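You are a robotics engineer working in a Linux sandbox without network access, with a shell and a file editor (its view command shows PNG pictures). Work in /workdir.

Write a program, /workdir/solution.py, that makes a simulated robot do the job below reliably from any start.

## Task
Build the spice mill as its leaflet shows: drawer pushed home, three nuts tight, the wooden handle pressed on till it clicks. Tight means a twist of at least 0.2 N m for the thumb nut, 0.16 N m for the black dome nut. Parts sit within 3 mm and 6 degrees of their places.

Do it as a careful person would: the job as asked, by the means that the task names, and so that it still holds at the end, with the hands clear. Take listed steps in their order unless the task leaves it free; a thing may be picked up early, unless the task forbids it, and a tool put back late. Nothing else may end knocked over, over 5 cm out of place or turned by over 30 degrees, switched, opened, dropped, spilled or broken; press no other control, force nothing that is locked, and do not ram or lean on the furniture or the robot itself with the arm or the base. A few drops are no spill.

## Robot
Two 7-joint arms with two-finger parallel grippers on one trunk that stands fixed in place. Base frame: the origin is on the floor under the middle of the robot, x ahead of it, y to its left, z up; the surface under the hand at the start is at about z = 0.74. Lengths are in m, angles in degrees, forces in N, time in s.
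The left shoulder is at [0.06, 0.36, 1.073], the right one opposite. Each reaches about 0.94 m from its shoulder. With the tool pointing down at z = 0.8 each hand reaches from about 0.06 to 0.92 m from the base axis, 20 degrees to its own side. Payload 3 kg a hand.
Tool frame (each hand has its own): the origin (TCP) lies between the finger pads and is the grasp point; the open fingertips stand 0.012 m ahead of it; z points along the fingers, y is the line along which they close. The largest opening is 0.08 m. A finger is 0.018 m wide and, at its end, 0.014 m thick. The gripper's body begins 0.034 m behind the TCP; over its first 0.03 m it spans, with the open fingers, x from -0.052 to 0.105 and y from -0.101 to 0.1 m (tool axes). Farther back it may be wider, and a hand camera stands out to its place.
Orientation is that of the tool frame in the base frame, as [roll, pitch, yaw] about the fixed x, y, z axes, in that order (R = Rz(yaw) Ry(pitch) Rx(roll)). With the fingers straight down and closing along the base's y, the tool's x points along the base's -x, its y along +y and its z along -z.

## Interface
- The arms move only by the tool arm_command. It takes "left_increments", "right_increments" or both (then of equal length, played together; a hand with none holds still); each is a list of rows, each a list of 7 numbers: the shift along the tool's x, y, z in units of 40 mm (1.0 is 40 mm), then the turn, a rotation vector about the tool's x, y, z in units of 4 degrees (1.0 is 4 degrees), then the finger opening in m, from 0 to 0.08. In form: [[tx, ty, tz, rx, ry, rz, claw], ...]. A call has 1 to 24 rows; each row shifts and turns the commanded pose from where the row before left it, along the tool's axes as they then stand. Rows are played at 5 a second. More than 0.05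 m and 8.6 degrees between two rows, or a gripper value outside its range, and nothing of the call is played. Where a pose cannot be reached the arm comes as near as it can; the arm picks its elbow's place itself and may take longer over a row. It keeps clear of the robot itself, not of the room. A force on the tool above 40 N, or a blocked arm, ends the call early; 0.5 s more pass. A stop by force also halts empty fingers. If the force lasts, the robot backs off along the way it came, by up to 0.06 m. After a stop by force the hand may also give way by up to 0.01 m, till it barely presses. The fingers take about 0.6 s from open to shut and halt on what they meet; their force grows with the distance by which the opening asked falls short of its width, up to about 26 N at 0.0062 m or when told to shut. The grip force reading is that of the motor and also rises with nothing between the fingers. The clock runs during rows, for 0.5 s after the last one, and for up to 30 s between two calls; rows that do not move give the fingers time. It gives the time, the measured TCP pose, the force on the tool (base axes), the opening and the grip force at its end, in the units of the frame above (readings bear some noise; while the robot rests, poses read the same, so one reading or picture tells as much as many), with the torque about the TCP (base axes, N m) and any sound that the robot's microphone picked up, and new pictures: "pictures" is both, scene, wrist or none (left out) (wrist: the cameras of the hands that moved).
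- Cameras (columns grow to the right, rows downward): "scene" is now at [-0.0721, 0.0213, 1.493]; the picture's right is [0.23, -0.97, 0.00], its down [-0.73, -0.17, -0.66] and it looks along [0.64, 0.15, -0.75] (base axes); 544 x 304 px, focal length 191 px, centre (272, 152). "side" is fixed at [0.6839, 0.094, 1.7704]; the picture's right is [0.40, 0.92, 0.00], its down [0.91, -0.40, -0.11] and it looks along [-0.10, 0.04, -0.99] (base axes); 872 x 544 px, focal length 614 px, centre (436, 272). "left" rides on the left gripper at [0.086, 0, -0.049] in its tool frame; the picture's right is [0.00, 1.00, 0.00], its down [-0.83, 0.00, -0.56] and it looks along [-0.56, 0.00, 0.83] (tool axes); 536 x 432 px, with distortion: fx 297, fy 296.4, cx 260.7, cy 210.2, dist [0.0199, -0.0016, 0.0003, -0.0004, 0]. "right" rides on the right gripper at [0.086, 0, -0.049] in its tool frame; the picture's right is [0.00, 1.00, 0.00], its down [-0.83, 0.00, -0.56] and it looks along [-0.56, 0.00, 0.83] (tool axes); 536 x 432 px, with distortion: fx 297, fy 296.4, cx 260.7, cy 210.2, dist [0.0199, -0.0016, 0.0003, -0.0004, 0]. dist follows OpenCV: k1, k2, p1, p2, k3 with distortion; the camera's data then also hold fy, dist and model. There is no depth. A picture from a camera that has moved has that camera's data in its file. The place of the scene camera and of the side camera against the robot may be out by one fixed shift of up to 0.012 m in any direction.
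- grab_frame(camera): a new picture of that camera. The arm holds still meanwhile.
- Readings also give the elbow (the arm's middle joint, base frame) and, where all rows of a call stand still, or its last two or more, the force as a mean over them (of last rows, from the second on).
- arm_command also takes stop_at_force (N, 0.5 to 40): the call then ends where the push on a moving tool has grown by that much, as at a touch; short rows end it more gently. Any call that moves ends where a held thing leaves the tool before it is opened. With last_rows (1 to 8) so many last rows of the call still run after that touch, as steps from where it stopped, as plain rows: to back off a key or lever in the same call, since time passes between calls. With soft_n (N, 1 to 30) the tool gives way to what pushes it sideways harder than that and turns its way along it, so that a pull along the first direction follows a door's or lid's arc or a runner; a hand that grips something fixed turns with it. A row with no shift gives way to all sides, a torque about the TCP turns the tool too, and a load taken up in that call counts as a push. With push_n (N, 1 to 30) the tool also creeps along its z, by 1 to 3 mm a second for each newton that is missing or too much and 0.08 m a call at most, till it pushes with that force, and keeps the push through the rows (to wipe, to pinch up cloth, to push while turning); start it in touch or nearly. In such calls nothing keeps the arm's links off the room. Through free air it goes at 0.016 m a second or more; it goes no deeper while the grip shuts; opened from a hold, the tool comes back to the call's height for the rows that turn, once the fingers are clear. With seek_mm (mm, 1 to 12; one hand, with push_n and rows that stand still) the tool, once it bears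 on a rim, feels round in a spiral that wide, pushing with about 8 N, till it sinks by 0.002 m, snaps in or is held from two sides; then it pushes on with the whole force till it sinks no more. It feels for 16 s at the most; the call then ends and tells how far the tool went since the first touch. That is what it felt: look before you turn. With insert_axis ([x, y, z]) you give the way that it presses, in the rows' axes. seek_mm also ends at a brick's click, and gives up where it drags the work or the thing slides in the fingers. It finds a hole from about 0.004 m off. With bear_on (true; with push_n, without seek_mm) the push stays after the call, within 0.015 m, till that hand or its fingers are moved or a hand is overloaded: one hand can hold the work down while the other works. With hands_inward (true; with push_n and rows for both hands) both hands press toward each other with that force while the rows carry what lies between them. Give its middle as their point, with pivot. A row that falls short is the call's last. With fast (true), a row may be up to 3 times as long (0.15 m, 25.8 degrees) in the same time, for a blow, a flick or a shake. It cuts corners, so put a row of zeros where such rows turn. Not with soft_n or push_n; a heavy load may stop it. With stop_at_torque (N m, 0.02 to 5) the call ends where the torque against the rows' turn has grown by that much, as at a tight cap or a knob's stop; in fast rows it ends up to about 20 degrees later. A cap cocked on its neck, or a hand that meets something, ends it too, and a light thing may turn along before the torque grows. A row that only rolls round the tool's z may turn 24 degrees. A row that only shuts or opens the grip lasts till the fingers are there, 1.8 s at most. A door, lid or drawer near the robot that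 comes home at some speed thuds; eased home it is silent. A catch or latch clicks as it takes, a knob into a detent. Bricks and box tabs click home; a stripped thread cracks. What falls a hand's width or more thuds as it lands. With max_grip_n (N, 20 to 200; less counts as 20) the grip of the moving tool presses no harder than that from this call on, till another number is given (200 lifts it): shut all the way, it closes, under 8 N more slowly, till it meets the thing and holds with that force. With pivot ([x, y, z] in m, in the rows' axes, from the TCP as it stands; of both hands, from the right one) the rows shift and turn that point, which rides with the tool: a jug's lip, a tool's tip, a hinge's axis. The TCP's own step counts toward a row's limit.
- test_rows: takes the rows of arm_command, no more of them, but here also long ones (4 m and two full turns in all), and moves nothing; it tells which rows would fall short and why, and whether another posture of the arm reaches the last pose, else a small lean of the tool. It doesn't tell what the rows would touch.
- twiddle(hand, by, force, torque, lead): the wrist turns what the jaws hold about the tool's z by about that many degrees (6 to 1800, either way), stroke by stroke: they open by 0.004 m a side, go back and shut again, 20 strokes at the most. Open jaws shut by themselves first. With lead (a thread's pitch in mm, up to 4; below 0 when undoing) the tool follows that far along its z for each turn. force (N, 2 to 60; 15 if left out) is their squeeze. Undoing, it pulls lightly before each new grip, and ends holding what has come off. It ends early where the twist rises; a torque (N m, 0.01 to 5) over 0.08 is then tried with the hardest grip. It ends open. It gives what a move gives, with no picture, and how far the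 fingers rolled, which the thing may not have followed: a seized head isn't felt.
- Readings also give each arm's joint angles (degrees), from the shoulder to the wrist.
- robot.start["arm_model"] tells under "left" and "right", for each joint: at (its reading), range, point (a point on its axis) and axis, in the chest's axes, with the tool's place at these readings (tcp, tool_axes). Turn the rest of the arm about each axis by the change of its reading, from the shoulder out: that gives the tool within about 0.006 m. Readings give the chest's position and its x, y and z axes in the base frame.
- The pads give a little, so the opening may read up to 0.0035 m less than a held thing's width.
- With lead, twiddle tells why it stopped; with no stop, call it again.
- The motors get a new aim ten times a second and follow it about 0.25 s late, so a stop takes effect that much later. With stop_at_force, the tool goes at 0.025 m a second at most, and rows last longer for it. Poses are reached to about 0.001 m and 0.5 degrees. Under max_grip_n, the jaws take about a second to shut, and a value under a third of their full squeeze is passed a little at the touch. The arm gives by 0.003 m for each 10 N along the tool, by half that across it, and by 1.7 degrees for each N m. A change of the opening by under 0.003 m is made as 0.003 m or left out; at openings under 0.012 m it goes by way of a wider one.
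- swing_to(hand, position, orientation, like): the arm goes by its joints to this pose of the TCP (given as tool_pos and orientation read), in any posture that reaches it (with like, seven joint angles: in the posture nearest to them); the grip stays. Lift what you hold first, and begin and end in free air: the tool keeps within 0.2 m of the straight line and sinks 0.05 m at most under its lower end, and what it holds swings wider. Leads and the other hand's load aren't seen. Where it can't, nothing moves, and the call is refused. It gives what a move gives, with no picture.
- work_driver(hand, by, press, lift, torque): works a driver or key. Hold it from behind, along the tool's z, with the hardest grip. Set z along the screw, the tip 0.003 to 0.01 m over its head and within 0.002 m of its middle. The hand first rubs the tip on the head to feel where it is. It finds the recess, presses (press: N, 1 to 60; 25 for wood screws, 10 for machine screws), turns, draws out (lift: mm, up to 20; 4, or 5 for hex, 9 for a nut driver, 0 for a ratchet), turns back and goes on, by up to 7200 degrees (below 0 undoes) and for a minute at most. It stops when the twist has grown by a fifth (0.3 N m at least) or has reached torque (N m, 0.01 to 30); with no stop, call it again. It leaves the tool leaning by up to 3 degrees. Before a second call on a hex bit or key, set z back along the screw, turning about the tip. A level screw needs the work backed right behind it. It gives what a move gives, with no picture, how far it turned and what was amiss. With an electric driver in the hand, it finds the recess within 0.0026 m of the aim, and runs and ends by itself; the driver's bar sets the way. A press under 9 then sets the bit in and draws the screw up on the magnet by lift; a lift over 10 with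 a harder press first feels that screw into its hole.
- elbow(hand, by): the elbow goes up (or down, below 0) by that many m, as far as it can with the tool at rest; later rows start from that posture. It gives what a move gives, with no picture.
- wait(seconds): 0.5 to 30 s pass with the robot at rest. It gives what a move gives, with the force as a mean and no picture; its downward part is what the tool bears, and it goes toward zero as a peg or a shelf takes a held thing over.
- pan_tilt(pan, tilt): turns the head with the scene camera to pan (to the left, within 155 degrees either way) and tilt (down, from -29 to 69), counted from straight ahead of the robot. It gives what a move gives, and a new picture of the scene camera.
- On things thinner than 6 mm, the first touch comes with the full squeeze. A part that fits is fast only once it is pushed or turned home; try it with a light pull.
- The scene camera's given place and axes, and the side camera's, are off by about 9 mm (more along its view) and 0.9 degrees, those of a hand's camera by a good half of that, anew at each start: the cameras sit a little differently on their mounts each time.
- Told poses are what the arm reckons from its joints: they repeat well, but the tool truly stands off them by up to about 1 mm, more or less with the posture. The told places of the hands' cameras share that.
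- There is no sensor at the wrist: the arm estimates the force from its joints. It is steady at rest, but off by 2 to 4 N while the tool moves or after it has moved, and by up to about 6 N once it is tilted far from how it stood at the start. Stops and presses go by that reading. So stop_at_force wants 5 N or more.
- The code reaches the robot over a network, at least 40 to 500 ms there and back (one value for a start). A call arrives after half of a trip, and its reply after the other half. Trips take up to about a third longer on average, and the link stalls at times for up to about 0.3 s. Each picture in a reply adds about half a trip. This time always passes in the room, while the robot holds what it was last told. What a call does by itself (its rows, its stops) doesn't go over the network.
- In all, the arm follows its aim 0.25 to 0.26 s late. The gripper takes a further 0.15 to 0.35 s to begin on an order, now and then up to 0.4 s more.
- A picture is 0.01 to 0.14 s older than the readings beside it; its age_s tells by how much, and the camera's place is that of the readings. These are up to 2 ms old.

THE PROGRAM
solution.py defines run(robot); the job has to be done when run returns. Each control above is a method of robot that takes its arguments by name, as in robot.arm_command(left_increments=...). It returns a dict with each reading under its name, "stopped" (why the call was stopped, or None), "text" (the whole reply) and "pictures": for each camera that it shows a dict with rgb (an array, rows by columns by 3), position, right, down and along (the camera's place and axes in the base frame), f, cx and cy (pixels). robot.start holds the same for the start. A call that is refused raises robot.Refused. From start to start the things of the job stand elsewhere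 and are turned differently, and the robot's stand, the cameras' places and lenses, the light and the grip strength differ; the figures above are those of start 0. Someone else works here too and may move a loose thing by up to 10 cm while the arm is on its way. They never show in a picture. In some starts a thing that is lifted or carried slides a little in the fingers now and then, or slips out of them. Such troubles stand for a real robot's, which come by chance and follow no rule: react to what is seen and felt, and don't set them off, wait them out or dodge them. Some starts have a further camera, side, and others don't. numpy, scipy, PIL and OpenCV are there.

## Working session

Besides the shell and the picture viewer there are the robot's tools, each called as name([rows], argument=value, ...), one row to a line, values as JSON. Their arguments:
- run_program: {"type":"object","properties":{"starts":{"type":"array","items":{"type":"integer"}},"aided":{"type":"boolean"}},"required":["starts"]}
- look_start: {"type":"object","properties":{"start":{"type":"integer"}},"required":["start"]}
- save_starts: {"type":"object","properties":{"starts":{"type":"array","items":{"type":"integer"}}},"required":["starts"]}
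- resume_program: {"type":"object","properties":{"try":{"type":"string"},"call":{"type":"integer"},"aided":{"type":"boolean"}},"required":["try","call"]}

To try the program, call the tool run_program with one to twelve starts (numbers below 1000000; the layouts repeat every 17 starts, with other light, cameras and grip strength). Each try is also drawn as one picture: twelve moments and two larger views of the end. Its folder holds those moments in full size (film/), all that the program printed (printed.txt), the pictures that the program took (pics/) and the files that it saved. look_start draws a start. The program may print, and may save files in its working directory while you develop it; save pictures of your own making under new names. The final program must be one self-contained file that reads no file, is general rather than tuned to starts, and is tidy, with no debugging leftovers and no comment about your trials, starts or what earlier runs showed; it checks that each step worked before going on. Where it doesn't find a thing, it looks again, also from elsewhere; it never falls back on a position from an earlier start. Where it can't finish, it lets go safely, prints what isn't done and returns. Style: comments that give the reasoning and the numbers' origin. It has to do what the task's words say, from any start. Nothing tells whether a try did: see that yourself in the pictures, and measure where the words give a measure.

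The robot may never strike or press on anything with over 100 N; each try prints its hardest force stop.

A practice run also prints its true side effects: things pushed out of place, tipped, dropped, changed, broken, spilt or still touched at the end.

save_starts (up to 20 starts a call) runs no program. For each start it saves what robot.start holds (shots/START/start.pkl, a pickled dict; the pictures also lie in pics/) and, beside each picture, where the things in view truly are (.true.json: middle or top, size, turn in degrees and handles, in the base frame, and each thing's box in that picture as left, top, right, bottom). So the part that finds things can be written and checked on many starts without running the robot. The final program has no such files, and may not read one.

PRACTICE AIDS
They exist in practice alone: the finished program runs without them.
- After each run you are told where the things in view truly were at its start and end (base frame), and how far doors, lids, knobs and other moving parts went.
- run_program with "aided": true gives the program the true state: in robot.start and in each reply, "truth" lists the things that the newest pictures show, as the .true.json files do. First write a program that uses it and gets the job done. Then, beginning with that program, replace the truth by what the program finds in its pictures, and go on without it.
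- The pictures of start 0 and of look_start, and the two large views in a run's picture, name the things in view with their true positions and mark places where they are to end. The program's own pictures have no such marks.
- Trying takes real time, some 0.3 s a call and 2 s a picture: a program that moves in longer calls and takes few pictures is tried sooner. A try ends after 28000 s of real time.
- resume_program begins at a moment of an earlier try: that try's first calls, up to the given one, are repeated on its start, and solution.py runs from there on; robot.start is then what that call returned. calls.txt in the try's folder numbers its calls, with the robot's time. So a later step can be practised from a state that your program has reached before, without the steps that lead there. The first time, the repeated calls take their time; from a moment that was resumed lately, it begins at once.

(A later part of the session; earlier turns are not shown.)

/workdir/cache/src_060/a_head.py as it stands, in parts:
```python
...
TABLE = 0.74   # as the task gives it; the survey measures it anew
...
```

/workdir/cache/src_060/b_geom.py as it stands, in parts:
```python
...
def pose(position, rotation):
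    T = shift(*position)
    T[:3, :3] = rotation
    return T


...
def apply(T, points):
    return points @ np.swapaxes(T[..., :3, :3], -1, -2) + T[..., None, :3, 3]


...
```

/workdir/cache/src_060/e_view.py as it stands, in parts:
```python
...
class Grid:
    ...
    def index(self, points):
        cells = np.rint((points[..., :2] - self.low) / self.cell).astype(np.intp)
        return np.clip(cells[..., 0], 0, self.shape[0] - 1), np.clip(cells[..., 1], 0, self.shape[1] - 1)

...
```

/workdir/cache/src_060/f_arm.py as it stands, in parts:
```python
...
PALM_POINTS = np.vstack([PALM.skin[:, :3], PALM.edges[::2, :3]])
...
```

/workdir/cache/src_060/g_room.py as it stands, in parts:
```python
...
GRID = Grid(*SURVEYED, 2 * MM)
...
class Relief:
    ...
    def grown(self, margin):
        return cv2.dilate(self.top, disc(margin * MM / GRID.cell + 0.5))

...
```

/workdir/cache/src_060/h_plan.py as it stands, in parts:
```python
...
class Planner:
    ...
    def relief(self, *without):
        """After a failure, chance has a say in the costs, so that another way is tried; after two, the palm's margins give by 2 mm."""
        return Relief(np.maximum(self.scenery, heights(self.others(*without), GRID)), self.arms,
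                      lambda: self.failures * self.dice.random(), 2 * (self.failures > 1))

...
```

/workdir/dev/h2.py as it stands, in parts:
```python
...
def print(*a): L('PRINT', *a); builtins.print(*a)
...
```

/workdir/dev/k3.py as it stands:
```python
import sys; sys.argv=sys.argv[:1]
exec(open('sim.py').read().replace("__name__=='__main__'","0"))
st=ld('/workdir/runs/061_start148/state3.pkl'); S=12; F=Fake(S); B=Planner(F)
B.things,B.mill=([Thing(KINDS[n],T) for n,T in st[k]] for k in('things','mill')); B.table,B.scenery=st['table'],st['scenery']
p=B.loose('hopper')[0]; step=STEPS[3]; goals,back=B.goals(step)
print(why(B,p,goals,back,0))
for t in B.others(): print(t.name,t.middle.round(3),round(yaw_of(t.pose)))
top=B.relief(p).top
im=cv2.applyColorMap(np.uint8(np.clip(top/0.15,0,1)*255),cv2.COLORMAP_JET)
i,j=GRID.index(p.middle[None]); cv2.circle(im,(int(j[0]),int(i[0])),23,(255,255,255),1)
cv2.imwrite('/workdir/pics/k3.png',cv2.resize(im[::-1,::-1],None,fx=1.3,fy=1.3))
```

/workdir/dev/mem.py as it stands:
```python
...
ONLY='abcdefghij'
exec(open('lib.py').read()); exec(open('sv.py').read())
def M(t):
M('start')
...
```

View /workdir/pics/k3.png

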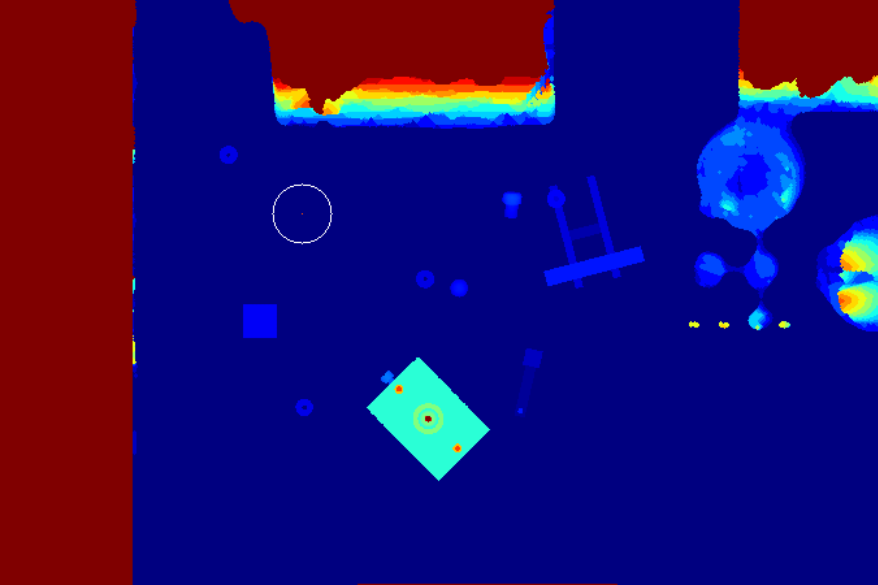

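View /workdir/runs/061_start148/pics/000_scene.png

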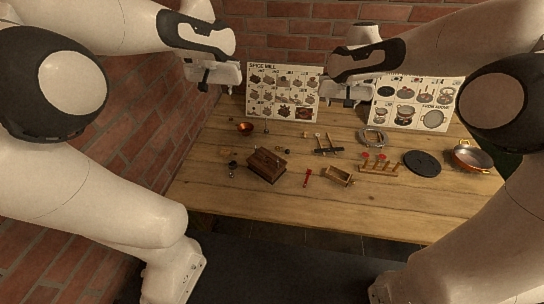

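```bash
cd /workdir/dev; cat >> k3.py <<'E'
print(p.pose.round(4))
R=B.relief(p)
for g in p.kind.grasps:
    T=p.pose@g.pose; P=apply(T,PALM_POINTS); print((P[:,2].min()-TABLE)*1e3, R.grown(4)[GRID.index(P)].max())
print(np.unique(top[i[0]-60:i[0]+50,j[0]-60:j[0]+60],return_counts=True))
E
python k3.py | tail -12; cat ../src/f_arm.py
```

```text
handle [ 0.734 -0.038  0.753] -3
case [0.405 0.09  0.8  ] 45
drawer [0.426 0.111 0.768] 45
ring [0.405 0.09  0.805] 45
spindle [0.405 0.09  0.841] 45
[[1.     0.     0.     0.7203]
 [0.     1.     0.     0.2841]
 [0.     0.     1.     0.74  ]
 [0.     0.     0.     1.    ]]
7.552482074915989 0.12
7.552482074915989 0.12
(array([0.       , 0.0143875, 0.015    , 0.12     ], dtype=float32), array([13108,     2,    89,     1]))
# ---------------------------------------------------------------------------
# The arms.  Link lengths and joint ranges are those of robot.start["arm_model"].
# ---------------------------------------------------------------------------

UPPER_ARM = np.array([0.0825, 0, 0.316])
FOREARM = np.array([-0.0825, 0, 0.384])
WRIST, HAND = 0.088, 0.207
JOINT_RANGE = np.array([[-164, 164], [-99, 99], [-164, 164], [6, 174], [-164, 164], [-33, 179], [-209, 119]])

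# Balls (x, y, z, radius in mm) that cover the right arm's links, by the frame they ride on.  The left arm is its mirror image.
BALLS = {
    0: [(0, 0, 130, 65), (0, 0, 210, 65)],
    1: [(-82, 0, -60, 65), (0, -55, 0, 62), (0, 55, 0, 62)],
    2: [(-82, 0, 90, 62), (-82, 0, 170, 62)],
    3: [(0, 55, -160, 48), (0, 85, -110, 35), (0, 90, -60, 38), (0, 80, 0, 55)],
    4: [(0, 0, 0, 58), (-88, 0, -25, 55), (-88, 0, 25, 52)],
    5: [(0, 0, -135, 50), (0, -58, -120, 36), (0, 58, -120, 36)],
}
HAND_BALLS = np.array([(0, -55, -65, 55), (0, 55, -65, 55), (80, 0, -50, 35), (0, 0, -10, 35)]) * MM
COMPASS = unit(np.array([d for d in product((-1, 0, 1), (-1, 0, 1), (-1, 0)) if any(d)]))

# The gripper, from the task's figures and the hand cameras' view of the fingers.
PALM = Shape([Box((-28, 28), (-102, 102), (-100, -34)), Box((-52, -28), (-22, 22), (-100, -45)),
              Box((28, 68), (-12, 12), (-62, -34)), Box((68, 107), (-18, 18), (-72, -32))], step=6)
PALM_POINTS = np.vstack([PALM.skin[:, :3], PALM.edges[::2, :3]])
FINGER = [((-9, 9), (0, 14), (-6, 12)), ((-10, 10), (7, 21), (-15, -6)),
          ((-10, 10), (12, 27), (-24, -15)), ((-10, 10), (18, 33), (-34, -24))]


@lru_cache(None)
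def fingers(opening):
    """The shape of both fingers at an opening in whole mm."""
    return Shape([Box(x, sorted(side * (opening / 2 + np.array(y))), z)
                  for x, y, z in FINGER for side in (-1, 1)], step=5)


def finger_points(opening):
    return fingers(round(opening / MM)).edges[:, :3]


def placed(balls, frame):
    centres = apply(frame, balls[:, :3])
    return np.concatenate([centres, np.broadcast_to(balls[:, 3:], centres[..., :1].shape)], -1)


class Arm:
    def __init__(self, robot, side):
        self.robot, self.side, self.reading = robot, side, robot.start
        self.outward = 1 if side == "left" else -1
        # The left arm counts its odd joints the other way round.
        self.signs = np.where(np.arange(7) % 2, 1, -self.outward)
        self.tool, self.claw = self.read_tool, min(self.opening, 0.08)
        self.shoulder = np.zeros(3)
        self.shoulder = self.tool[:3, 3] - self.frames(self.joints)[-1][:3, 3]
        self.park = shift(0.3, 0.36 * self.outward, 1.15) @ DOWN
        self.park_joints = min(self.postures(self.park), key=self.strain)
        self.mount, self.cast = np.eye(4), None   # the camera's true place against its told one, and its colour cast
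        self.cameras = []                         # its told places against the tool's
        self.load = self.grasp = None             # the thing held, and how
        self.exit = None                          # the opening and the pose by which to leave a tight place
        self.heard = False

    @property
    def read_tool(self):
        rotation = Rotation.from_euler("xyz", self.reading[self.side + "_orientation"], degrees=True)
        return pose(self.reading[self.side + "_tool_pos"], rotation.as_matrix())

    @property
    def joints(self):
        return np.array(self.reading[self.side + "_joint angles"])

    @property
    def opening(self):
        return self.reading[self.side + "_gripper_width"]

    def frames(self, joints):
        """Upper arm, elbow before and after its joint, wrist likewise, and tool."""
        q = joints * self.signs
        frames = [shift(*self.shoulder) @ rz(q[..., 0]) @ ry(q[..., 1])]
        frames.append(frames[-1] @ rz(q[..., 2]) @ shift(*UPPER_ARM))
        frames.append(frames[-1] @ ry(q[..., 3]))
        frames.append(frames[-1] @ shift(*FOREARM) @ rz(q[..., 4]))
        frames.append(frames[-1] @ ry(q[..., 5]))
        frames.append(frames[-1] @ shift(-WRIST) @ rz(q[..., 6]) @ shift(z=HAND))
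        return frames

    def balls(self, joints):
        frames = self.frames(joints)
        return np.concatenate([placed(np.array(balls) * MM * [1, -self.outward, 1, 1], frames[k])
                               for k, balls in BALLS.items()], -2)

    def bulk(self, joints):
        return np.concatenate([self.balls(joints), placed(HAND_BALLS, self.frames(joints)[-1])], -2)

    def postures(self, tool):
        """All postures that reach a pose, in closed form for each angle of the last joint."""
        q7 = np.arange(*JOINT_RANGE[6], 2.0) * self.signs[6]
        wrist = tool @ shift(z=-HAND) @ rz(-q7) @ shift(WRIST)
        reach = np.einsum("nji,nj->ni", wrist[:, :3, :3], wrist[:, :3, 3] - self.shoulder)
        a, b = norm(UPPER_ARM), norm(FOREARM)
        with np.errstate(invalid="ignore"):
            q4 = np.degrees(np.arccos(((reach ** 2).sum(1) - a * a - b * b) / (2 * a * b))
                            + np.arctan2(*UPPER_ARM[::2]) - np.arctan2(*FOREARM[::2]))
            along = (ry(-q4)[:, :3, :3] @ UPPER_ARM + FOREARM)[:, 2]
            half = np.degrees(np.arccos(along / np.hypot(reach[:, 0], reach[:, 2])))
        found = []
        for bend, flip in product((1, -1), repeat=2):
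            q6 = np.degrees(np.arctan2(-reach[:, 0], reach[:, 2])) + bend * half
            x, y, _ = np.einsum("nij,nj->in", ry(q6)[:, :3, :3], reach)
            q5 = 180 - np.degrees(np.arctan2(y, x))
            R = wrist @ ry(-q6) @ rz(-q5) @ ry(-q4)
            q123 = np.degrees([np.arctan2(flip * R[:, 1, 2], flip * R[:, 0, 2]),
                               flip * np.arccos(np.clip(R[:, 2, 2], -1, 1)),
                               np.arctan2(flip * R[:, 2, 1], -flip * R[:, 2, 0])])
            found.append(np.c_[q123.T, q4, q5, q6, q7] * self.signs)
        middle = JOINT_RANGE.mean(1)
        q = middle + wrap(np.vstack(found) - middle)
        # Rows need some play at each joint; at 26 degrees the elbow is straight.
        return q[(self.play(q) > 6).all(1) & (q[:, 3] > 42)]

    def follow(self, joints, tool):
        """For each of these postures the nearest that reaches the pose; NaN where none is near."""
        postures = np.vstack([self.postures(tool), np.full(7, 1e3)])
        nearest = postures[norm(joints[..., None, :] - postures, axis=-1).argmin(-1)]
        return np.where(np.abs(nearest - joints).max(-1, keepdims=True) < 60, nearest, np.nan)

    @staticmethod
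    def play(joints):
        return np.minimum(joints - JOINT_RANGE[:, 0], JOINT_RANGE[:, 1] - joints)

    def strain(self, joints):
        """Small for an upright elbow that is well bent, and joints far from their ends."""
        ease = ((joints[..., [0, 2, 4]] / [90, 45, 140]) ** 2).sum(-1)
        cramp = (np.maximum(0, 1 - self.play(joints) / 25) ** 2).sum(-1)
        return ease + 2 * cramp + np.maximum(0, (70 - joints[..., 3]) / 20) ** 2

    def call(self, control, **arguments):
        try:
            self.reading = getattr(self.robot, control)(**arguments)
        except self.robot.Refused as refusal:
            raise Refusal(f"the {self.side} arm refused: {refusal}") from None
        self.tool = self.read_tool
        self.heard |= any(word in str(self.reading.get("heard")) for word in ("snap", "click"))
        if self.load and (self.opening < self.grasp.width / 2 or "left the tool" in str(self.reading["stopped"])):
            name, self.load = self.load.name, None
            raise Trouble(f"the {name} slipped out of the fingers")
        return self.reading["stopped"]

    def swing(self, joints, tool, halvings=2):
        """swing_to has its own idea of what is clear; where it finds no way, it is led along this one by halves."""
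        angles = Rotation.from_matrix(tool[:3, :3]).as_euler("xyz", degrees=True)
        try:
            if self.call("swing_to", hand=self.side, position=tool[:3, 3].tolist(), orientation=angles.tolist(), like=joints.tolist()):
                raise Trouble(f"the {self.side} arm's swing ended early: {self.reading['stopped']}")
        except Refusal:
            if not halvings:
                raise
            middle = (self.joints + joints) / 2
            self.swing(middle, self.frames(middle)[-1], halvings - 1)
            self.swing(joints, tool, halvings - 1)

    def carry(self, joints, tool):
        """The same swing in stages of 4 cm.  In one go it reaches 0.6 m/s, and a part that slips is flung among the others."""
        track = self.frames(np.linspace(self.joints, joints, 20))[-1][:, :3, 3]
        for stage in np.linspace(self.joints, joints, 2 + int(norm(np.diff(track, axis=0), axis=1).sum() / 0.04))[1:-1]:
            with suppress(Refusal):
                self.swing(stage, self.frames(stage)[-1], 0)
        self.swing(joints, tool)

    def rows(self, poses, **options):
        """Plays the steps from pose to pose; returns why they stopped, if they did."""
        steps = [inv(a) @ b for a, b in zip(poses, poses[1:])]
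        rows = [[*(s[:3, 3] / 0.04).tolist(), *(np.degrees(rotvec(s)) / 4).tolist(), self.claw] for s in steps]
        for first in range(0, len(rows), 24):
            if self.call("arm_command", **{self.side + "_increments": rows[first:first + 24]}, **options):
                return self.reading["stopped"]
        if apart(self.tool, poses[-1]) < 1.5 * MM:   # steps are truer than the reading, which is noisy
            self.tool = poses[-1]
        return None

    def line(self, goal, step=12 * MM, **options):
        return self.rows([self.tool, *steps_to(self.tool, goal, step), goal], **options)

    def move(self, goal, step=12 * MM):
        """A straight move through free air."""
        if self.line(goal, step) or apart(self.tool, goal) > 8 * MM:
            raise Trouble(f"the {self.side} arm fell short of its aim: {self.reading['stopped']}")

    def feel(self, goal, step=2 * MM, force=6):
        """A slow move that ends at a touch; returns how far short of the goal it ended."""
        self.line(goal, step, stop_at_force=force)
        return apart(self.tool, goal)

    def grip(self, opening):
        if abs(opening - self.claw) > MM or abs(opening - self.opening) > 3 * MM:
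            self.claw = float(np.clip(opening, 0, 0.08))
            self.rows([self.tool] * 2)
        return self.opening

    def leave(self):
        """Backs out of a tight place, letting go of all but a load."""
        if self.exit:
            (opening, goal), self.exit = self.exit, None
            if not self.load:
                self.grip(opening)
            self.move(goal)

    def look(self):
        """A picture.  The camera's told place is steadier than the tool's, so it gives the tool's too."""
        view = View(self.robot.grab_frame(camera=self.side)["pictures"][self.side], self)
        offset = inv(self.read_tool @ CAMERA) @ view.told
        self.cameras.append(np.r_[offset[:3, 3], rotvec(offset)])
        self.tool = view.told @ inv(CAMERA @ twist(np.mean(self.cameras, 0)))
        return view
```

```bash
cd /workdir; cat src/e_xfind.py src/e_view.py
```

```text
# ---------------------------------------------------------------------------
# Finding.  The views are laid over each other on level planes; a thing's edges
# and colours coincide only on the plane at their own height.
# ---------------------------------------------------------------------------

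def remembered(method):
    """Keeps a method's results for as long as its object lives."""
    @wraps(method)
    def recall(self, *key):
        memory = vars(self).setdefault(method.__name__ + "_memory", {})
        if key not in memory:
            memory[key] = method(self, *key)
        return memory[key]
    return recall


def some(rows, number):
    return np.random.default_rng(0).permutation(rows)[:number]


def disc(radius):
    return (np.hypot(*np.ogrid[-int(radius):int(radius) + 1, -int(radius):int(radius) + 1]) <= radius).astype(np.uint8)


def heights(things, grid):
    """How far the things rise above the table in each cell."""
    top = np.zeros(grid.shape, np.float32)
    for thing in things:
        points = apply(thing.pose, thing.shape.dust)
        np.maximum.at(top, grid.index(points), (points[:, 2] - TABLE).astype(np.float32))
    return top


def overlap(a, b, depth=2 * MM):
    """Whether two things cannot both be where they are thought to be."""
    if norm(a.middle - b.middle) > a.shape.radius + b.shape.radius:
        return False
    small, large = sorted((a, b), key=lambda thing: thing.shape.radius)
    points = apply(inv(large.pose) @ small.pose, small.shape.skin[:, :3])
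    return (large.shape.distance(points, MM) < -depth).mean() > 0.05


def nearest_views(views, thing, number=5):
    views = [view for view in views if view.shows(thing.middle[None])[0]]
    return sorted(views, key=lambda view: norm(view.eye - thing.middle))[:number]


def swivelled(thing):
    """From above, the heading of a small part on its side or of a leaning spindle does not show: so all are tried."""
    hub, tilt = apply(thing.pose, np.array([[0, 0, 12 * MM]]))[0], tilt_of(thing.pose)
    hides = not thing.kind.period and 20 < tilt < 160 and (tilt < 45 or thing.shape.radius < 0.025)
    return [Thing(thing.kind, shift(*hub) @ rz(turn) @ shift(*-hub) @ thing.pose) for turn in range(0, 360, 24 if hides else 360)]


def template(kind, rest):
    """What shows of a part from above: its edges, its colours, a ring of table round it, and a narrow halo at half its height."""
    thing, eye = Thing(kind, rest), np.array([0, 0, 5.0])
    edges, (skin, colours) = edges_toward(thing, eye), skin_toward(thing, eye)
    edges = edges[(np.abs(unit(edges[:, 3:])[:, 2]) < 0.5) & ~hidden(edges[:, :3], eye, [thing])]
    skin = np.c_[skin, colours][~hidden(skin, eye, [thing])]
    ring = np.mgrid[-0.1:0.1:4 * MM, -0.1:0.1:4 * MM, :1].reshape(3, -1).T
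    gap = norm(ring[:, None, :2] - apply(rest, kind.shape.skin[:, :3])[:, :2], axis=2).min(1)
    return (some(edges, 80), np.vstack([some(skin[skin[:, 3] == n], 24) for n in set(colours)]),
            some(ring[(gap > 7 * MM) & (gap < 16 * MM)], 32), some(ring[(gap > 5 * MM) & (gap < 9 * MM)], 32) + [0, 0, thing.middle[2]])


class Finder:
    LEVEL, WAYS, RIM = 4 * MM, 8, 56   # between planes; edge directions; cells round the grid

    def __init__(self, views, rests, table):
        self.views, self.rests, self.grid = views, rests, Grid((0.2, -0.4), (1, 0.7), 2 * MM)
        self.open = cv2.erode(np.uint8(table), disc(4))[GRID.index(self.grid.points(*np.indices(self.grid.shape)))]
        self.bare = self.total([view.bare for view in views], 0) > 0.25 * self.count(0)

    @remembered
    def marks(self, view, feature):
        """Where a view shows a material, or an edge whose normal has a certain direction on the table."""
        if feature in COLOURS:
            marks = likeness(view.colour, *COLOURS[feature])
        else:
            angle = 2 * np.radians(yaw_of(view.pose) - feature * 180 / self.WAYS)
            marks = np.clip(view.ridges @ np.float32([np.cos(angle), np.sin(angle)]), 0, 1)
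        return (255 * marks * view.clear).astype(np.uint8)

    def total(self, pictures, level):
        return sum(view.from_above(picture, self.grid, TABLE + level * self.LEVEL).astype(np.float32)
                   for view, picture in zip(self.views, pictures))

    @remembered
    def count(self, level):
        return self.total([view.clear for view in self.views], level) + 0.5

    @remembered
    def layer(self, level, feature):
        mean = self.total([self.marks(view, feature) for view in self.views], level) / self.count(level)
        return np.pad(mean.astype(np.uint8), self.RIM)

    def agreement(self, points, features, layer):
        """For each cell, the mean of the features at these points round it."""
        rows, columns = self.grid.shape
        total = np.zeros(self.grid.shape, np.uint16)
        cells = np.rint(points / [self.grid.cell, self.grid.cell, self.LEVEL]).astype(int) + [self.RIM, self.RIM, 0]
        for (i, j, level), feature in zip(cells, features):
            total += layer(level, feature)[i:i + rows, j:j + columns]
        return total.astype(np.float32) / (255 * len(points))

    def guesses(self, kind, rest, covered):
        """The likeliest poses of a part in one way of lying, each with its merit and the bareness round it."""
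        edges, skin, ring, halo = template(kind, rest)
        bare = np.pad(255 * np.uint16(self.bare | cv2.dilate(covered, disc(7))), self.RIM)
        period = 360 if 1 < tilt_of(rest) < 179 else kind.period or 1
        best, best_yaw, best_alone = np.zeros((3, *self.grid.shape), np.float32)
        for yaw in np.arange(0, period, np.degrees(4 * MM / kind.shape.radius)):
            T, ways = rz(yaw), np.degrees(np.arctan2(edges[:, 4], edges[:, 3])) + yaw + 90
            # What looks like a part on the leaflet, the wall or another thing has no bare table
            # round it, and its colour goes on beyond its outline.
            alone = np.clip(3 * self.agreement(apply(T, ring), ring, lambda *_: bare) - 1.25, 0.1, 1)
            alone *= np.clip(1.5 - 2.3 * self.agreement(apply(T, halo), [kind.shape.matt[0].colour] * len(halo), self.layer), 0.1, 1)
            merit = (alone * self.agreement(apply(T, edges[:, :3]), np.rint(ways * self.WAYS / 180) % self.WAYS, self.layer)
                     * self.agreement(apply(T, skin[:, :3]), [list(COLOURS)[int(n)] for n in skin[:, 3]], self.layer))
            better = merit > best
            best[better], best_yaw[better], best_alone[better] = merit[better], yaw, alone[better]
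        best[cv2.dilate(covered, disc(2)) > 0] = 0
        if any(rest is T for T in kind.tumbles):   # the leaflet's margin looks much like a spindle on its side
            best *= self.open
        for _ in range(16):
            i, j = np.unravel_index(np.argmax(best), best.shape)
            yield best[i, j], best_alone[i, j], Thing(kind, shift(*self.grid.points(i, j)) @ rz(best_yaw[i, j]) @ rest)
            cv2.circle(best, (int(j), int(i)), 6, 0, -1)

    def find(self, kind, taken):
        """The candidate that the views bear out best and that is none of the things taken, or None."""
        covered, rests = np.uint8(heights(taken, self.grid) > 0), self.rests(kind)
        ranked = [(rank, *guess) for rest in rests for rank, guess in enumerate(self.guesses(kind, rest, covered))]
        merits = sorted((merit for _, merit, _, _ in ranked), reverse=True)[:24]
        # Merits do not compare well between the ways of lying, so the best two of each way get a closer look in any case.
        guesses = [max(((alone * evidence([thing], nearest_views(self.views, thing, 3), taken), alone, thing)
                        for thing in swivelled(guess)), key=lambda guess: guess[0])
                   for rank, merit, alone, guess in ranked
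                   if (rank < 2 or merit >= max(merits[-1], 0.4 * merits[0])) and not any(overlap(guess, other, 4 * MM) for other in taken)]
        best, found = kind.least, None
        for _, alone, thing in sorted(guesses, key=lambda guess: -guess[0])[:3 + len(rests)]:
            views = nearest_views(self.views, thing)
            fit([thing], views, thing.doubt, taken)
            merit = alone * evidence([thing], views, taken)
            if merit > best and not any(overlap(thing, other) for other in taken):
                best, found = merit, thing
        return found
# ---------------------------------------------------------------------------
# Pictures.
# ---------------------------------------------------------------------------

def blur(picture, sigma):
    return cv2.GaussianBlur(picture, (0, 0), sigma)


def sample(picture, pixels, method=cv2.INTER_LINEAR):
    if not pixels.size:
        return np.zeros(pixels.shape[:-1] + picture.shape[2:])
    return cv2.remap(picture, pixels.astype(np.float32), None, method)


def warp(picture, homography, shape, method=cv2.INTER_LINEAR):
    return cv2.warpPerspective(picture, homography, shape[::-1], flags=method | cv2.WARP_INVERSE_MAP)


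def likeness(colour, mean, spread):
    """From 0 to 1: how much a colour is that of a material rather than the table's."""
    own, table = (1 / (1 + (((colour - np.float32(m)) / np.float32(s)) ** 2).sum(-1) ** 2 / 25)
                  for m, s in ((mean, spread), BARE))
    return own * own / (own + table)


def doubled(normals):
    x, y = np.moveaxis(normals, -1, 0)
    return np.stack([x * x - y * y, 2 * x * y], -1)


CAMERA = mm(86, 0, -49) @ ry(-34.1) @ rz(90)   # in the tool's frame, as the task gives it
SURVEYED = (0.15, -0.6), (1.05, 0.75)   # corners of what the arms can reach and see


class Grid:
    """Square cells on the table, rows along x and columns along y."""

    def __init__(self, low, high, cell):
        self.low, self.cell = np.array(low, float), cell
        self.shape = tuple(int(n) for n in np.ceil((np.array(high) - low) / cell))

    def index(self, points):
        cells = np.rint((points[..., :2] - self.low) / self.cell).astype(np.intp)
        return np.clip(cells[..., 0], 0, self.shape[0] - 1), np.clip(cells[..., 1], 0, self.shape[1] - 1)

    def points(self, rows, columns, z=TABLE):
        return np.stack(np.broadcast_arrays(self.low[0] + rows * self.cell, self.low[1] + columns * self.cell, z), -1)


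class View:
    """A hand camera's picture, freed of distortion."""

    def __init__(self, picture, arm):
        axes = np.c_[picture["right"], picture["down"], picture["along"]]
        self.arm, self.told = arm, pose(picture["position"], Rotation.from_matrix(axes).as_matrix())
        # The told centre counts from the picture's corner, not from the first pixel's middle.
        self.lens = np.array([[picture["f"], 0, picture["cx"] - 0.5],
                              [0, picture.get("fy", picture["f"]), picture["cy"] - 0.5], [0, 0, 1]])
        rgb = np.ascontiguousarray(picture["rgb"], np.uint8)
        maps = cv2.initUndistortRectifyMap(self.lens, np.array(picture.get("dist", [0] * 5), float), None,
                                           self.lens, rgb.shape[1::-1], cv2.CV_32FC1)
        self.rgb = cv2.remap(rgb, *maps, cv2.INTER_CUBIC, borderMode=cv2.BORDER_REPLICATE)
        self.clear = cv2.remap(np.ones(rgb.shape[:2], np.uint8), *maps, cv2.INTER_NEAREST)
        for box in fingers(round(arm.opening / MM)).solids:
            corners = self.project(np.array(list(product(*zip(box.low, box.high)))), inv(CAMERA @ arm.mount))
            cv2.fillConvexPoly(self.clear, cv2.convexHull(np.rint(corners).astype(np.int32)), 0)
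        self.clear = cv2.erode(self.clear, np.ones((7, 7)), borderValue=0)

    @property
    def pose(self):
        return self.told @ self.arm.mount

    @property
    def eye(self):
        return self.pose[:3, 3]

    @property
    def log(self):
        """Logarithms of the brightness, of red to green and of blue to green."""
        r, g, b = np.log(cv2.split(blur(np.float32(self.rgb), 0.7) + 4))
        return np.dstack([(r + g + b) / 3, r - g, b - g])

    @cached_property
    def colour(self):
        """The same against the table's, which takes out exposure, colour cast and shade."""
        colour = self.log - np.float32([0, *self.arm.cast])
        wood = norm(colour[..., 1:], axis=2) < 0.07
        colour[..., 0] -= np.median(colour[..., 0][wood] if wood.mean() > 0.02 else colour[..., 0])
        # Shade is lit by the table, so it is the warmer the darker it is.
        return colour + colour[..., :1] * np.float32([0, 0.14, -0.17])

    @cached_property
    def bare(self):
        """Pixels that have about the table's colour, in light or shade.  Some planks are warmer; paper is cooler."""
        light, red, blue = cv2.split(blur(self.colour, 2))
        return self.clear & (light > -1.5) & (np.hypot(red - 0.012, 0.6 * blue + 0.015) < 0.075 + 0.05 * np.clip(-light, 0, 1))

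    @cached_property
    def ridges(self):
        """Edges as vectors of twice their normal's angle, about 1 long for faint and strong ones alike."""
        r, g, b = cv2.split(self.rgb / np.exp(np.float32([self.arm.cast[0], 0, self.arm.cast[1]])))
        light, xx, yy, xy = blur((r + g + b) / 3, 0.9), 0, 0, 0
        # Grain and shadows change the brightness alone, so a change of colour counts for more.
        for channel, least in (light, 0.015), (blur(r - g, 1.3), 0.003), (blur(b - g, 1.3), 0.005):
            dx, dy = (cv2.Sobel(channel, -1, a, 1 - a, scale=1 / 8) for a in (1, 0))
            noise = 2 * np.median(dx * dx + dy * dy) + (least * light) ** 2
            xx, yy, xy = xx + dx * dx / noise, yy + dy * dy / noise, xy + dx * dy / noise
        return np.dstack([xx - yy, 2 * xy]) / (1.5 * blur(xx + yy, 2) + 3)[..., None]

    @cached_property
    def pattern(self):
        """Light and dark at half size, with the same contrast wherever there is any."""
        light = blur(self.log[..., 0], 1.5)[::2, ::2]
        light -= blur(light, 4)
        return light / np.sqrt(blur(light ** 2, 4) + 0.02 ** 2) * self.clear[::2, ::2]

    def shows(self, points):
        return sample(self.clear, self.project(points)[None], cv2.INTER_NEAREST)[0] > 0

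    def project(self, points, into=None):
        p = apply(inv(self.pose) if into is None else into, points) @ self.lens.T
        return p[..., :2] / np.maximum(p[..., 2:], 1e-3)

    def plane(self, grid, z):
        """The homography from a grid's columns and rows at a height to the pixels."""
        return self.lens @ inv(self.pose)[:3] @ [[0, grid.cell, grid.low[0]], [grid.cell, 0, grid.low[1]], [0, 0, z], [0, 0, 1]]

    def from_above(self, picture, grid, z=TABLE, method=cv2.INTER_LINEAR):
        """The picture as it falls on a level plane."""
        return warp(picture, self.plane(grid, z), grid.shape, method)


def calibrate(arm, views):
    """Finds how the camera sits on the hand: only then does the table's grain coincide in all views."""
    arm.cast = np.median([view.log[::2, ::2, 1:].copy() for view in views], (0, 1, 2))
    for cell, sigma in (6, 5), (4, 2.5), (2, 1), (2, 0.7):
        grid = Grid(*SURVEYED, cell * MM)
        light = [view.colour[..., 0] for view in views]
        grain = [np.tanh((blur(each, sigma) - blur(each, 3 * sigma)) / 0.15) for each in light]
        seen = np.array([view.from_above(cv2.erode(view.bare, np.ones((9, 9))), grid) for view in views], "f")
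        seen *= seen.sum(0) > 1

        def misfit(mount):
            arm.mount = mount
            maps = np.array([view.from_above(each, grid) for view, each in zip(views, grain)])
            return seen * (maps - (seen * maps).sum(0) / np.maximum(seen.sum(0), 1))

        for _ in range(4):
            mount, steps = arm.mount, np.diag([0.5, 0.5, 0.5, 1.5, 1.5, 1.5]) * sigma * MM
            error = misfit(mount)
            # Patches that disagree are things of the table's colour standing on it.
            unrest = blur((error ** 2).sum(0), 3) / (blur(seen.sum(0), 3) + 1e-6)
            weight = (seen / (1 + (unrest / np.median(unrest[seen.any(0)])) ** 2))[seen > 0]
            slopes = np.array([(misfit(mount @ twist(d)) - misfit(mount @ twist(-d)))[seen > 0] / 2 for d in steps])
            change = np.linalg.solve(slopes * weight @ slopes.T + 1e-6 * np.eye(6), -slopes * weight @ error[seen > 0])
            arm.mount = mount @ twist(change @ steps)
```

```bash
cd /workdir; cat src/e_wfit.py; cat dev/lib.py | head -60; cat dev/mem.py; cat dev/ed.py
```

```text
# ---------------------------------------------------------------------------
# Measuring: a thing's pose is changed until its edges lie on the pictures'.
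# ---------------------------------------------------------------------------

def hidden(points, eye, things):
    """Which of the points the things hide from the eye."""
    covered = np.zeros(len(points), bool)
    for thing in things:
        p, e = np.split(apply(inv(thing.pose), np.vstack([points, eye])), [-1])
        way = unit(e - p) + 1e-9
        a, b = (thing.shape.low - p) / way, (thing.shape.high - p) / way
        enter, leave = np.maximum(np.minimum(a, b).max(1), 0.8 * MM), np.maximum(a, b).min(1)
        k = (enter < leave) & ~covered
        if k.any():
            depth = enter[k, None] + (leave - enter)[k, None] * np.linspace(0, 1, 32) ** 1.5
            covered[k] = (thing.shape.distance(p[k, None] + depth[..., None] * way[k, None], 0.1 * MM) < -0.03 * MM).any(1)
    return covered


def edges_toward(thing, eye):
    """The thing's sharp edges and the rims of its curved faces: points, and steps along them."""
    curved = thing.shape.curved
    sight = unit(apply(inv(thing.pose), eye[None]) - curved[:, :3])
    along = np.cross(sight, curved[:, 3:])
    rim = np.abs((sight * curved[:, 3:]).sum(1)) < np.radians(3) * norm(along, axis=1)
    rows = np.vstack([thing.shape.edges, np.c_[curved[rim, :3], unit(along[rim])]])
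    return np.c_[apply(thing.pose, rows[:, :3]), rows[:, 3:] @ thing.pose[:3, :3].T * thing.shape.step]


def skin_toward(thing, eye):
    """Points of the faces that are turned to the eye, and their colours' numbers."""
    skin = thing.shape.skin
    points = apply(thing.pose, skin[:, :3])
    facing = (unit(eye - points) * (skin[:, 3:6] @ thing.pose[:3, :3].T)).sum(1) > 0.4
    facing &= skin[:, 6] < len(COLOURS)
    return points[facing], skin[facing, 6].astype(int)


class Outline:
    """The edges of some things that a view should show."""

    def __init__(self, things, view, others):
        rows = np.vstack([edges_toward(thing, view.eye) for thing in things])
        rows = rows[view.shows(rows[:, :3])]
        rows = rows[~hidden(rows[:, :3], view.eye, [*things, *others])]
        along = view.project(rows[:, :3] + rows[:, 3:]) - view.project(rows[:, :3])
        self.view, self.points, self.normals = view, rows[:, :3], unit(along[:, ::-1] * [1, -1])
        self.spacing = norm(along, axis=1)
        self.weights = np.minimum(self.spacing, 4)   # the pixels that each point stands for

    def strength(self, pixels, k=slice(None)):
        return (sample(self.view.ridges, pixels, cv2.INTER_CUBIC) * doubled(self.normals[k])).sum(-1)

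    def support(self, changes):
        """The length of edge in the picture that each change of pose would explain."""
        every = 1 + len(self.points) // 150
        k = slice(None, None, every)
        pixels, now, normals = self.view.project(apply(changes, self.points[k])), self.view.project(self.points[k]), self.normals[k]
        # Edges that run side by side must not all claim one strong edge of the picture.
        across, along = (np.abs(((now - now[:, None]) * way[:, None]).sum(-1)) for way in (normals, normals[:, ::-1] * [1, -1]))
        i, j = np.nonzero((np.abs(normals @ normals.T) > 0.97) & (along < every * self.spacing[k] / 2) & (across > 3) & (across < 30))
        crowd = 1 + (np.abs(((pixels[:, j] - pixels[:, i]) * normals[i]).sum(-1)) < 2) @ np.eye(len(now), dtype=np.float32)[i]
        return every * (np.clip(self.strength(pixels, k), 0, 1) / crowd) @ self.weights[k]

    def offsets(self, pixels, reach):
        """How far along each normal the picture's edge lies, and how clear it is."""
        steps = np.arange(-reach, reach + 0.1, 0.25)[:, None]
        strength = self.strength(pixels + steps[..., None] * self.normals)
        best = np.argmax(strength * np.exp(-0.5 * (steps / reach) ** 2), 0)
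        peak = np.take_along_axis(strength, best[None], 0)[0]
        return steps[best, 0], np.clip(peak - 0.15, 0, 0.7) * (np.abs(steps[best, 0]) < reach)


SCATTER = np.random.default_rng(0).normal(size=(7500, 6))


def fit(things, views, doubt, others=(), frame=None):
    """Moves the things as one onto their edges.  `doubt` is how far off they may be along and
    about the axes, in mm and degrees: those of `frame`, or else level ones through their middle."""
    frame = shift(*things[0].middle) if frame is None else frame
    scale = np.r_[np.multiply(doubt[:3], MM), np.radians(doubt[3:])]
    poses, x = [thing.pose for thing in things], np.zeros(6)

    def change(x):
        return frame @ twist(x * scale) @ inv(frame)

    def outlines():
        for thing, T in zip(things, poses):
            thing.pose = change(x) @ T
        return [each for each in (Outline(things, view, others) for view in views) if len(each.points)], inv(change(x))

    seen, undo = outlines()
    if not seen:
        return
    length = sum(each.weights.sum() for each in seen)
    # A single view is a close one, where a millimetre is many pixels: it needs the most trials.
    best, count = x[None], len(SCATTER) // len(views) ** 2
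    for breadth in 1.6 if len(views) == 1 else 1, 0.4, 0.15:
        trials = np.vstack([best, np.resize(best, (count, 6)) + breadth * SCATTER[:count]])
        merit = sum(each.support(change(trials) @ undo) for each in seen) / length - 0.004 * (trials ** 2).sum(1)
        best, count = trials[np.argsort(-merit)[:1 + count // 400]], max(300, count // 3)
    x = best[0]
    seen, undo = outlines()
    for reach in 3, 2.5, 2, 1.5, 1.5:
        normal, pull = np.eye(6), -x
        nudged = change(x + np.vstack([np.zeros(6), 0.01 * np.eye(6)])) @ undo
        for each in seen:
            pixels = each.view.project(apply(nudged, each.points))
            slopes = ((pixels[1:] - pixels[0]) * each.normals).sum(-1) / 0.01
            offset, clarity = each.offsets(pixels[0], reach)
            # About ten pixels of an edge make one measurement that is good to a pixel.
            weight = each.weights * clarity / 5 / (1 + (2 * offset / reach) ** 2)
            normal, pull = normal + slopes * weight @ slopes.T, pull + slopes * weight @ offset
        x = x + np.linalg.solve(normal, pull)
    for thing, T in zip(things, poses):
        thing.pose = change(x) @ T
    first = things[0]
    if tilt_of(first.pose) < 8 and first.middle[2] - first.shape.middle[2] < TABLE + 2.5 * MM and len(things) == 1:
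        # What is all but flat on the table is flat.
        first.pose = shift(*first.middle[:2], TABLE) @ rz(yaw_of(first.pose)) @ shift(*-first.shape.middle[:2])


CONVINCING = 0.2   # parts score 0.3 to 0.8; knots, shadows and print stay under this


def evidence(things, views, others=(), trust=0.0):
    """From 0 to 1: how well the views bear out the things' edges and each of their colours.  Shade
    falsifies colours from close by, so for what is expected some of that is taken on trust."""
    edge, length, alike, count = 0, 0, np.zeros(len(COLOURS)), np.zeros(len(COLOURS))
    for view in views:
        outline = Outline(things, view, others)
        edge, length = edge + outline.support(np.eye(4)[None])[0], length + outline.weights.sum()
        points, colours = map(np.concatenate, zip(*(skin_toward(thing, view.eye) for thing in things)))
        seen = view.shows(points) & ~hidden(points, view.eye, [*things, *others])
        means, spreads = np.array(list(COLOURS.values()))[colours[seen]].swapaxes(0, 1)
        np.add.at(alike, colours[seen], likeness(sample(view.colour, view.project(points[seen])[None])[0], means, spreads))
        np.add.at(count, colours[seen], 1)
    weight = np.minimum(count, 20 * len(views))   # a small knob tells as much as a long wall
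    return edge / (length + 30) * (trust + (1 - trust) * weight @ (alike / np.maximum(count, 1)) / (weight.sum() + 1))


END_WALL = np.array(list(product([72], (-38, -10, 10, 38), (18, 24, 30)))) * MM


def openness(end, views, others):
    """Votes that the case is open at the end to which this pose's x points.  The opening shows
    the grey floor between walnut walls; the closed end is as red in the middle as at its sides."""
    points, votes = apply(end, END_WALL), 0
    for view in views:
        facing = unit(view.eye - points.mean(0)) @ end[:3, 0]
        if facing > 0.33 and view.shows(points).all() and not hidden(points, view.eye, others).any():
            red = np.median(sample(blur(view.colour, 1), view.project(points)[None])[0, :, 1].reshape(4, 3), 1)
            votes += facing * np.sign(red[[0, 3]].mean() - red[1:3].mean() - 0.18)
    return votes
import glob,json,time,sys,os,pickle
from u import ld,montage,truth,start,offset
for f in sorted(glob.glob('/workdir/src/*.py')):
    if os.path.basename(f)[0] in globals().get('ONLY','abcdefgh'): exec(compile(open(f).read(),f,'exec'))
RUNS={int(r.split('start')[1]):r for r in sorted(glob.glob('/workdir/runs/02[013]_*'))+open('/workdir/cache/runs.txt').read().split()}
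class FA:
    def __init__(s,side): s.side=side; s.mount=np.eye(4); s.opening=.08; s.wood=np.zeros(3)
def pic(f):
    p=json.load(open(f[:-4]+'.json')); p['rgb']=cv2.imread(f)[...,::-1].copy(); return p
def survey(s,cal=True):
    out={}
    for h in('left','right'):
        a=FA(h); fn=f'/workdir/cache/mount_{s}_{h}.npy'
        if cal and os.path.exists(fn): a.mount=np.load(fn)
        out[h]=(a,[View(pic(f),a) for f in sorted(glob.glob(RUNS[s]+f'/pics/*_{h}.png'))[1:12]])
        a.cast=np.median([v.log[::4,::4,1:] for v in out[h][1]],(0,1,2))
    return out
VERB=False
class Th:
    def __init__(s,name,shape,pose): s.name,s.shape,s.pose=name,shape,pose
SH={'mill case':CASE,'mill drawer':DRAWER,'grinding ring':RING,'mill spindle':SPINDLE,'copper hopper':HOPPER,'bridge bar':BAR,'nylon washer':WASHER,'steel collar':COLLAR,'red crank':CRANK,'thumb nut':NUT,'black dome nut':DOME,'wooden crank handle':HANDLE,'mill parts rest':REST,'spindle holder':HOLDER}
def truths(s):
    out=[]
    for t in truth(s):
        if t['name'] in SH:
            sh=SH[t['name']]; out.append(Th(t['name'],sh,shift(*t['centre'])@rz(t['yaw'])@shift(*-sh.middle))); out[-1].t=t
    return out
def overlay(v,things,others=(),size=300,gain=1.5):
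    o=Outline(things,v,others)
    if len(o.points)<3: return np.zeros((size,size,3),np.uint8)
    uv=v.project(o.points); c=(uv.min(0)+uv.max(0))/2; S=size/(np.ptp(uv,axis=0).max()*1.1+14)
    M=np.array([[S,0,size/2-S*c[0]],[0,S,size/2-S*c[1]]]); im=np.clip(cv2.warpAffine(v.rgb,M,(size,size),flags=cv2.INTER_CUBIC)*gain,0,255).astype(np.uint8)
    for p in uv@M[:,:2].T+M[:,2]: cv2.circle(im,tuple(np.round(p*16).astype(int)),12,(0,255,255),-1,shift=4)
    return im
def nearest(V,t,n=4):
    c=apply(t.pose,t.shape.middle[None]); return sorted([v for v in V if v.shows(c)[0]],key=lambda v:norm(v.eye-c[0]))[:n]
NM={'case':'mill case','drawer':'mill drawer','ring':'grinding ring','spindle':'mill spindle','hopper':'copper hopper','bar':'bridge bar','washer':'nylon washer','collar':'steel collar','crank':'red crank','nut':'thumb nut','dome':'black dome nut','handle':'wooden crank handle','rest':'mill parts rest','holder':'spindle holder'}
def off(s,t):
    d=[norm(np.array(x['centre'])-t.middle)*1e3 for x in truth(s) if x['name']==NM[t.name]]; return min(d) if d else -1
def found(s): return [Thing(KINDS[n],T) for n,T in ld(f'/workdir/cache/found{s}.pkl')]
import resource,tracemalloc
ONLY='abcdefghij'
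exec(open('lib.py').read()); exec(open('sv.py').read())
def M(t):
M('start')
V=views_of('044_start25',1,99); M(f'{len(V)} views')
class R: start=start(8)
B=Builder(R); B.scan=lambda:V
B.survey(); M('survey'); print([(t.name,t.middle.round(3).tolist()) for t in B.others()][:3],len(B.things))
V.clear(); M('freed')
B.case_places(B.loose('drawer')[0]); M('places')
m=B.case_move(); M('move'); print(m and m[2][-1][:2,3])
import os
os.chdir('/workdir')
def _p(f): return f if os.path.exists(f) else f'src/{f}.py'
def sub(f,a,b,n=1):
    f=_p(f); s=open(f).read(); assert s.count(a)>=1,(f,a); open(f,'w').write(s.replace(a,b,n))
def cut(f,a,b,new):
    f=_p(f); s=open(f).read(); i=s.index(a); j=s.index(b,i) if b else len(s); open(f,'w').write(s[:i]+new+s[j:])
```

```bash
cd /workdir; grep -l "^== .*" runs/0[45]*/log.txt | while read f; do awk -v f=$f '/^== /{ if (prevn==$2 && prev!=$4) print f, $0, "after", prev; prev=$4; prevn=$2}' $f; done | head; grep -h "PRINT Attempt" runs/0[456]*/log.txt | sed 's/PRINT Attempt [0-9] //' | cut -c1-110 | sort | uniq -c | sort -rn
```

```text
     10 at the handle failed: no handle is in sight.
      8 at the nut failed: the nut slipped out of the fingers.
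      7 at the drawer failed: no hand has room to get there.
      6 at the nut failed: no hand can get at the nut.
      6 at the dome failed: the fingers met the crank's end.
      4 at the handle failed: no hand can get at the handle.
      4 at the drawer failed: the right arm refused: 0.0802 is not a number from 0 to 0.08.
      4 at the dome failed: no hand has room to get there.
      3 at the spindle failed: the left arm finds no clear way.
      3 at the spindle failed: test drop.
      3 at the ring failed: the ring slipped out of the fingers.
      3 at the nut failed: the left arm finds no clear way.
      3 at the nut failed: no nut is in sight.
      3 at the hopper failed: the spindle is not where it was.
      3 at the drawer failed: the drawer slipped out of the fingers.
      3 at the drawer failed: the drawer does not go on.
      2 at the washer failed: the washer slipped out of the fingers.
      2 at the spindle failed: the spindle slipped out of the fingers.
      2 at the spindle failed: the spindle is not where it was.
      2 at the spindle failed: no hand can get at the spindle.
      2 at the nut failed: the left arm fell short of its aim: stopped in row 2 (left hand): the arm was blocked; the 
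      2 at the hopper failed: no hand can get at the hopper.
      2 at the handle failed: the handle slipped out of the fingers.
      2 at the dome failed: the fingers met something on their way to the dome.
      2 at the crank failed: the fingers closed to 0.0 mm, which is not the crank's width.
      2 at the bar failed: the bar slipped out of the fingers.
      1 at the washer failed: no washer is in sight.
      1 at the spindle failed: the left arm fell short of its aim: stopped in row 6 (left hand): the arm was blocked; 
      1 at the ring failed: the left arm fell short of its aim: stopped in row 4 (left hand): the held thing left the 
      1 at the ring failed: the fingers closed to 0.0 mm, which is not the ring's width.
      1 at the nut failed: the nut does not show on the mill.
      1 at the nut failed: the nut does not go on.
      1 at the nut failed: the left arm fell short of its aim: stopped in row 8 (left hand): the arm was blocked; the 
      1 at the nut failed: the fingers met something on their way to the crank.
      1 at the nut failed: the fingers closed to 0.0 mm, which is not the nut's width.
      1 at the nut failed: test drop.
      1 at the hopper failed: test drop.
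      1 at the hopper failed: no hand can get at the spindle.
      1 at the handle failed: the right arm's swing ended early: stopped (right hand): the held thing left the tool; t
      1 at the handle failed: the handle is not where it was.
      1 at the handle failed: the handle does not show on the mill.
      1 at the drawer failed: the fingers closed to 0.0 mm, which is not the drawer's width.
      1 at the dome failed: the fingers closed to 0.0 mm, which is not the dome's width.
      1 at the dome failed: the dome slipped out of the fingers.
      1 at the dome failed: the dome is not where it was.
      1 at the dome failed: test drop.
      1 at the crank failed: the crank does not go on.
      1 at the collar failed: the fingers closed to 0.0 mm, which is not the collar's width.
      1 at the collar failed: the collar slipped out of the fingers.
```

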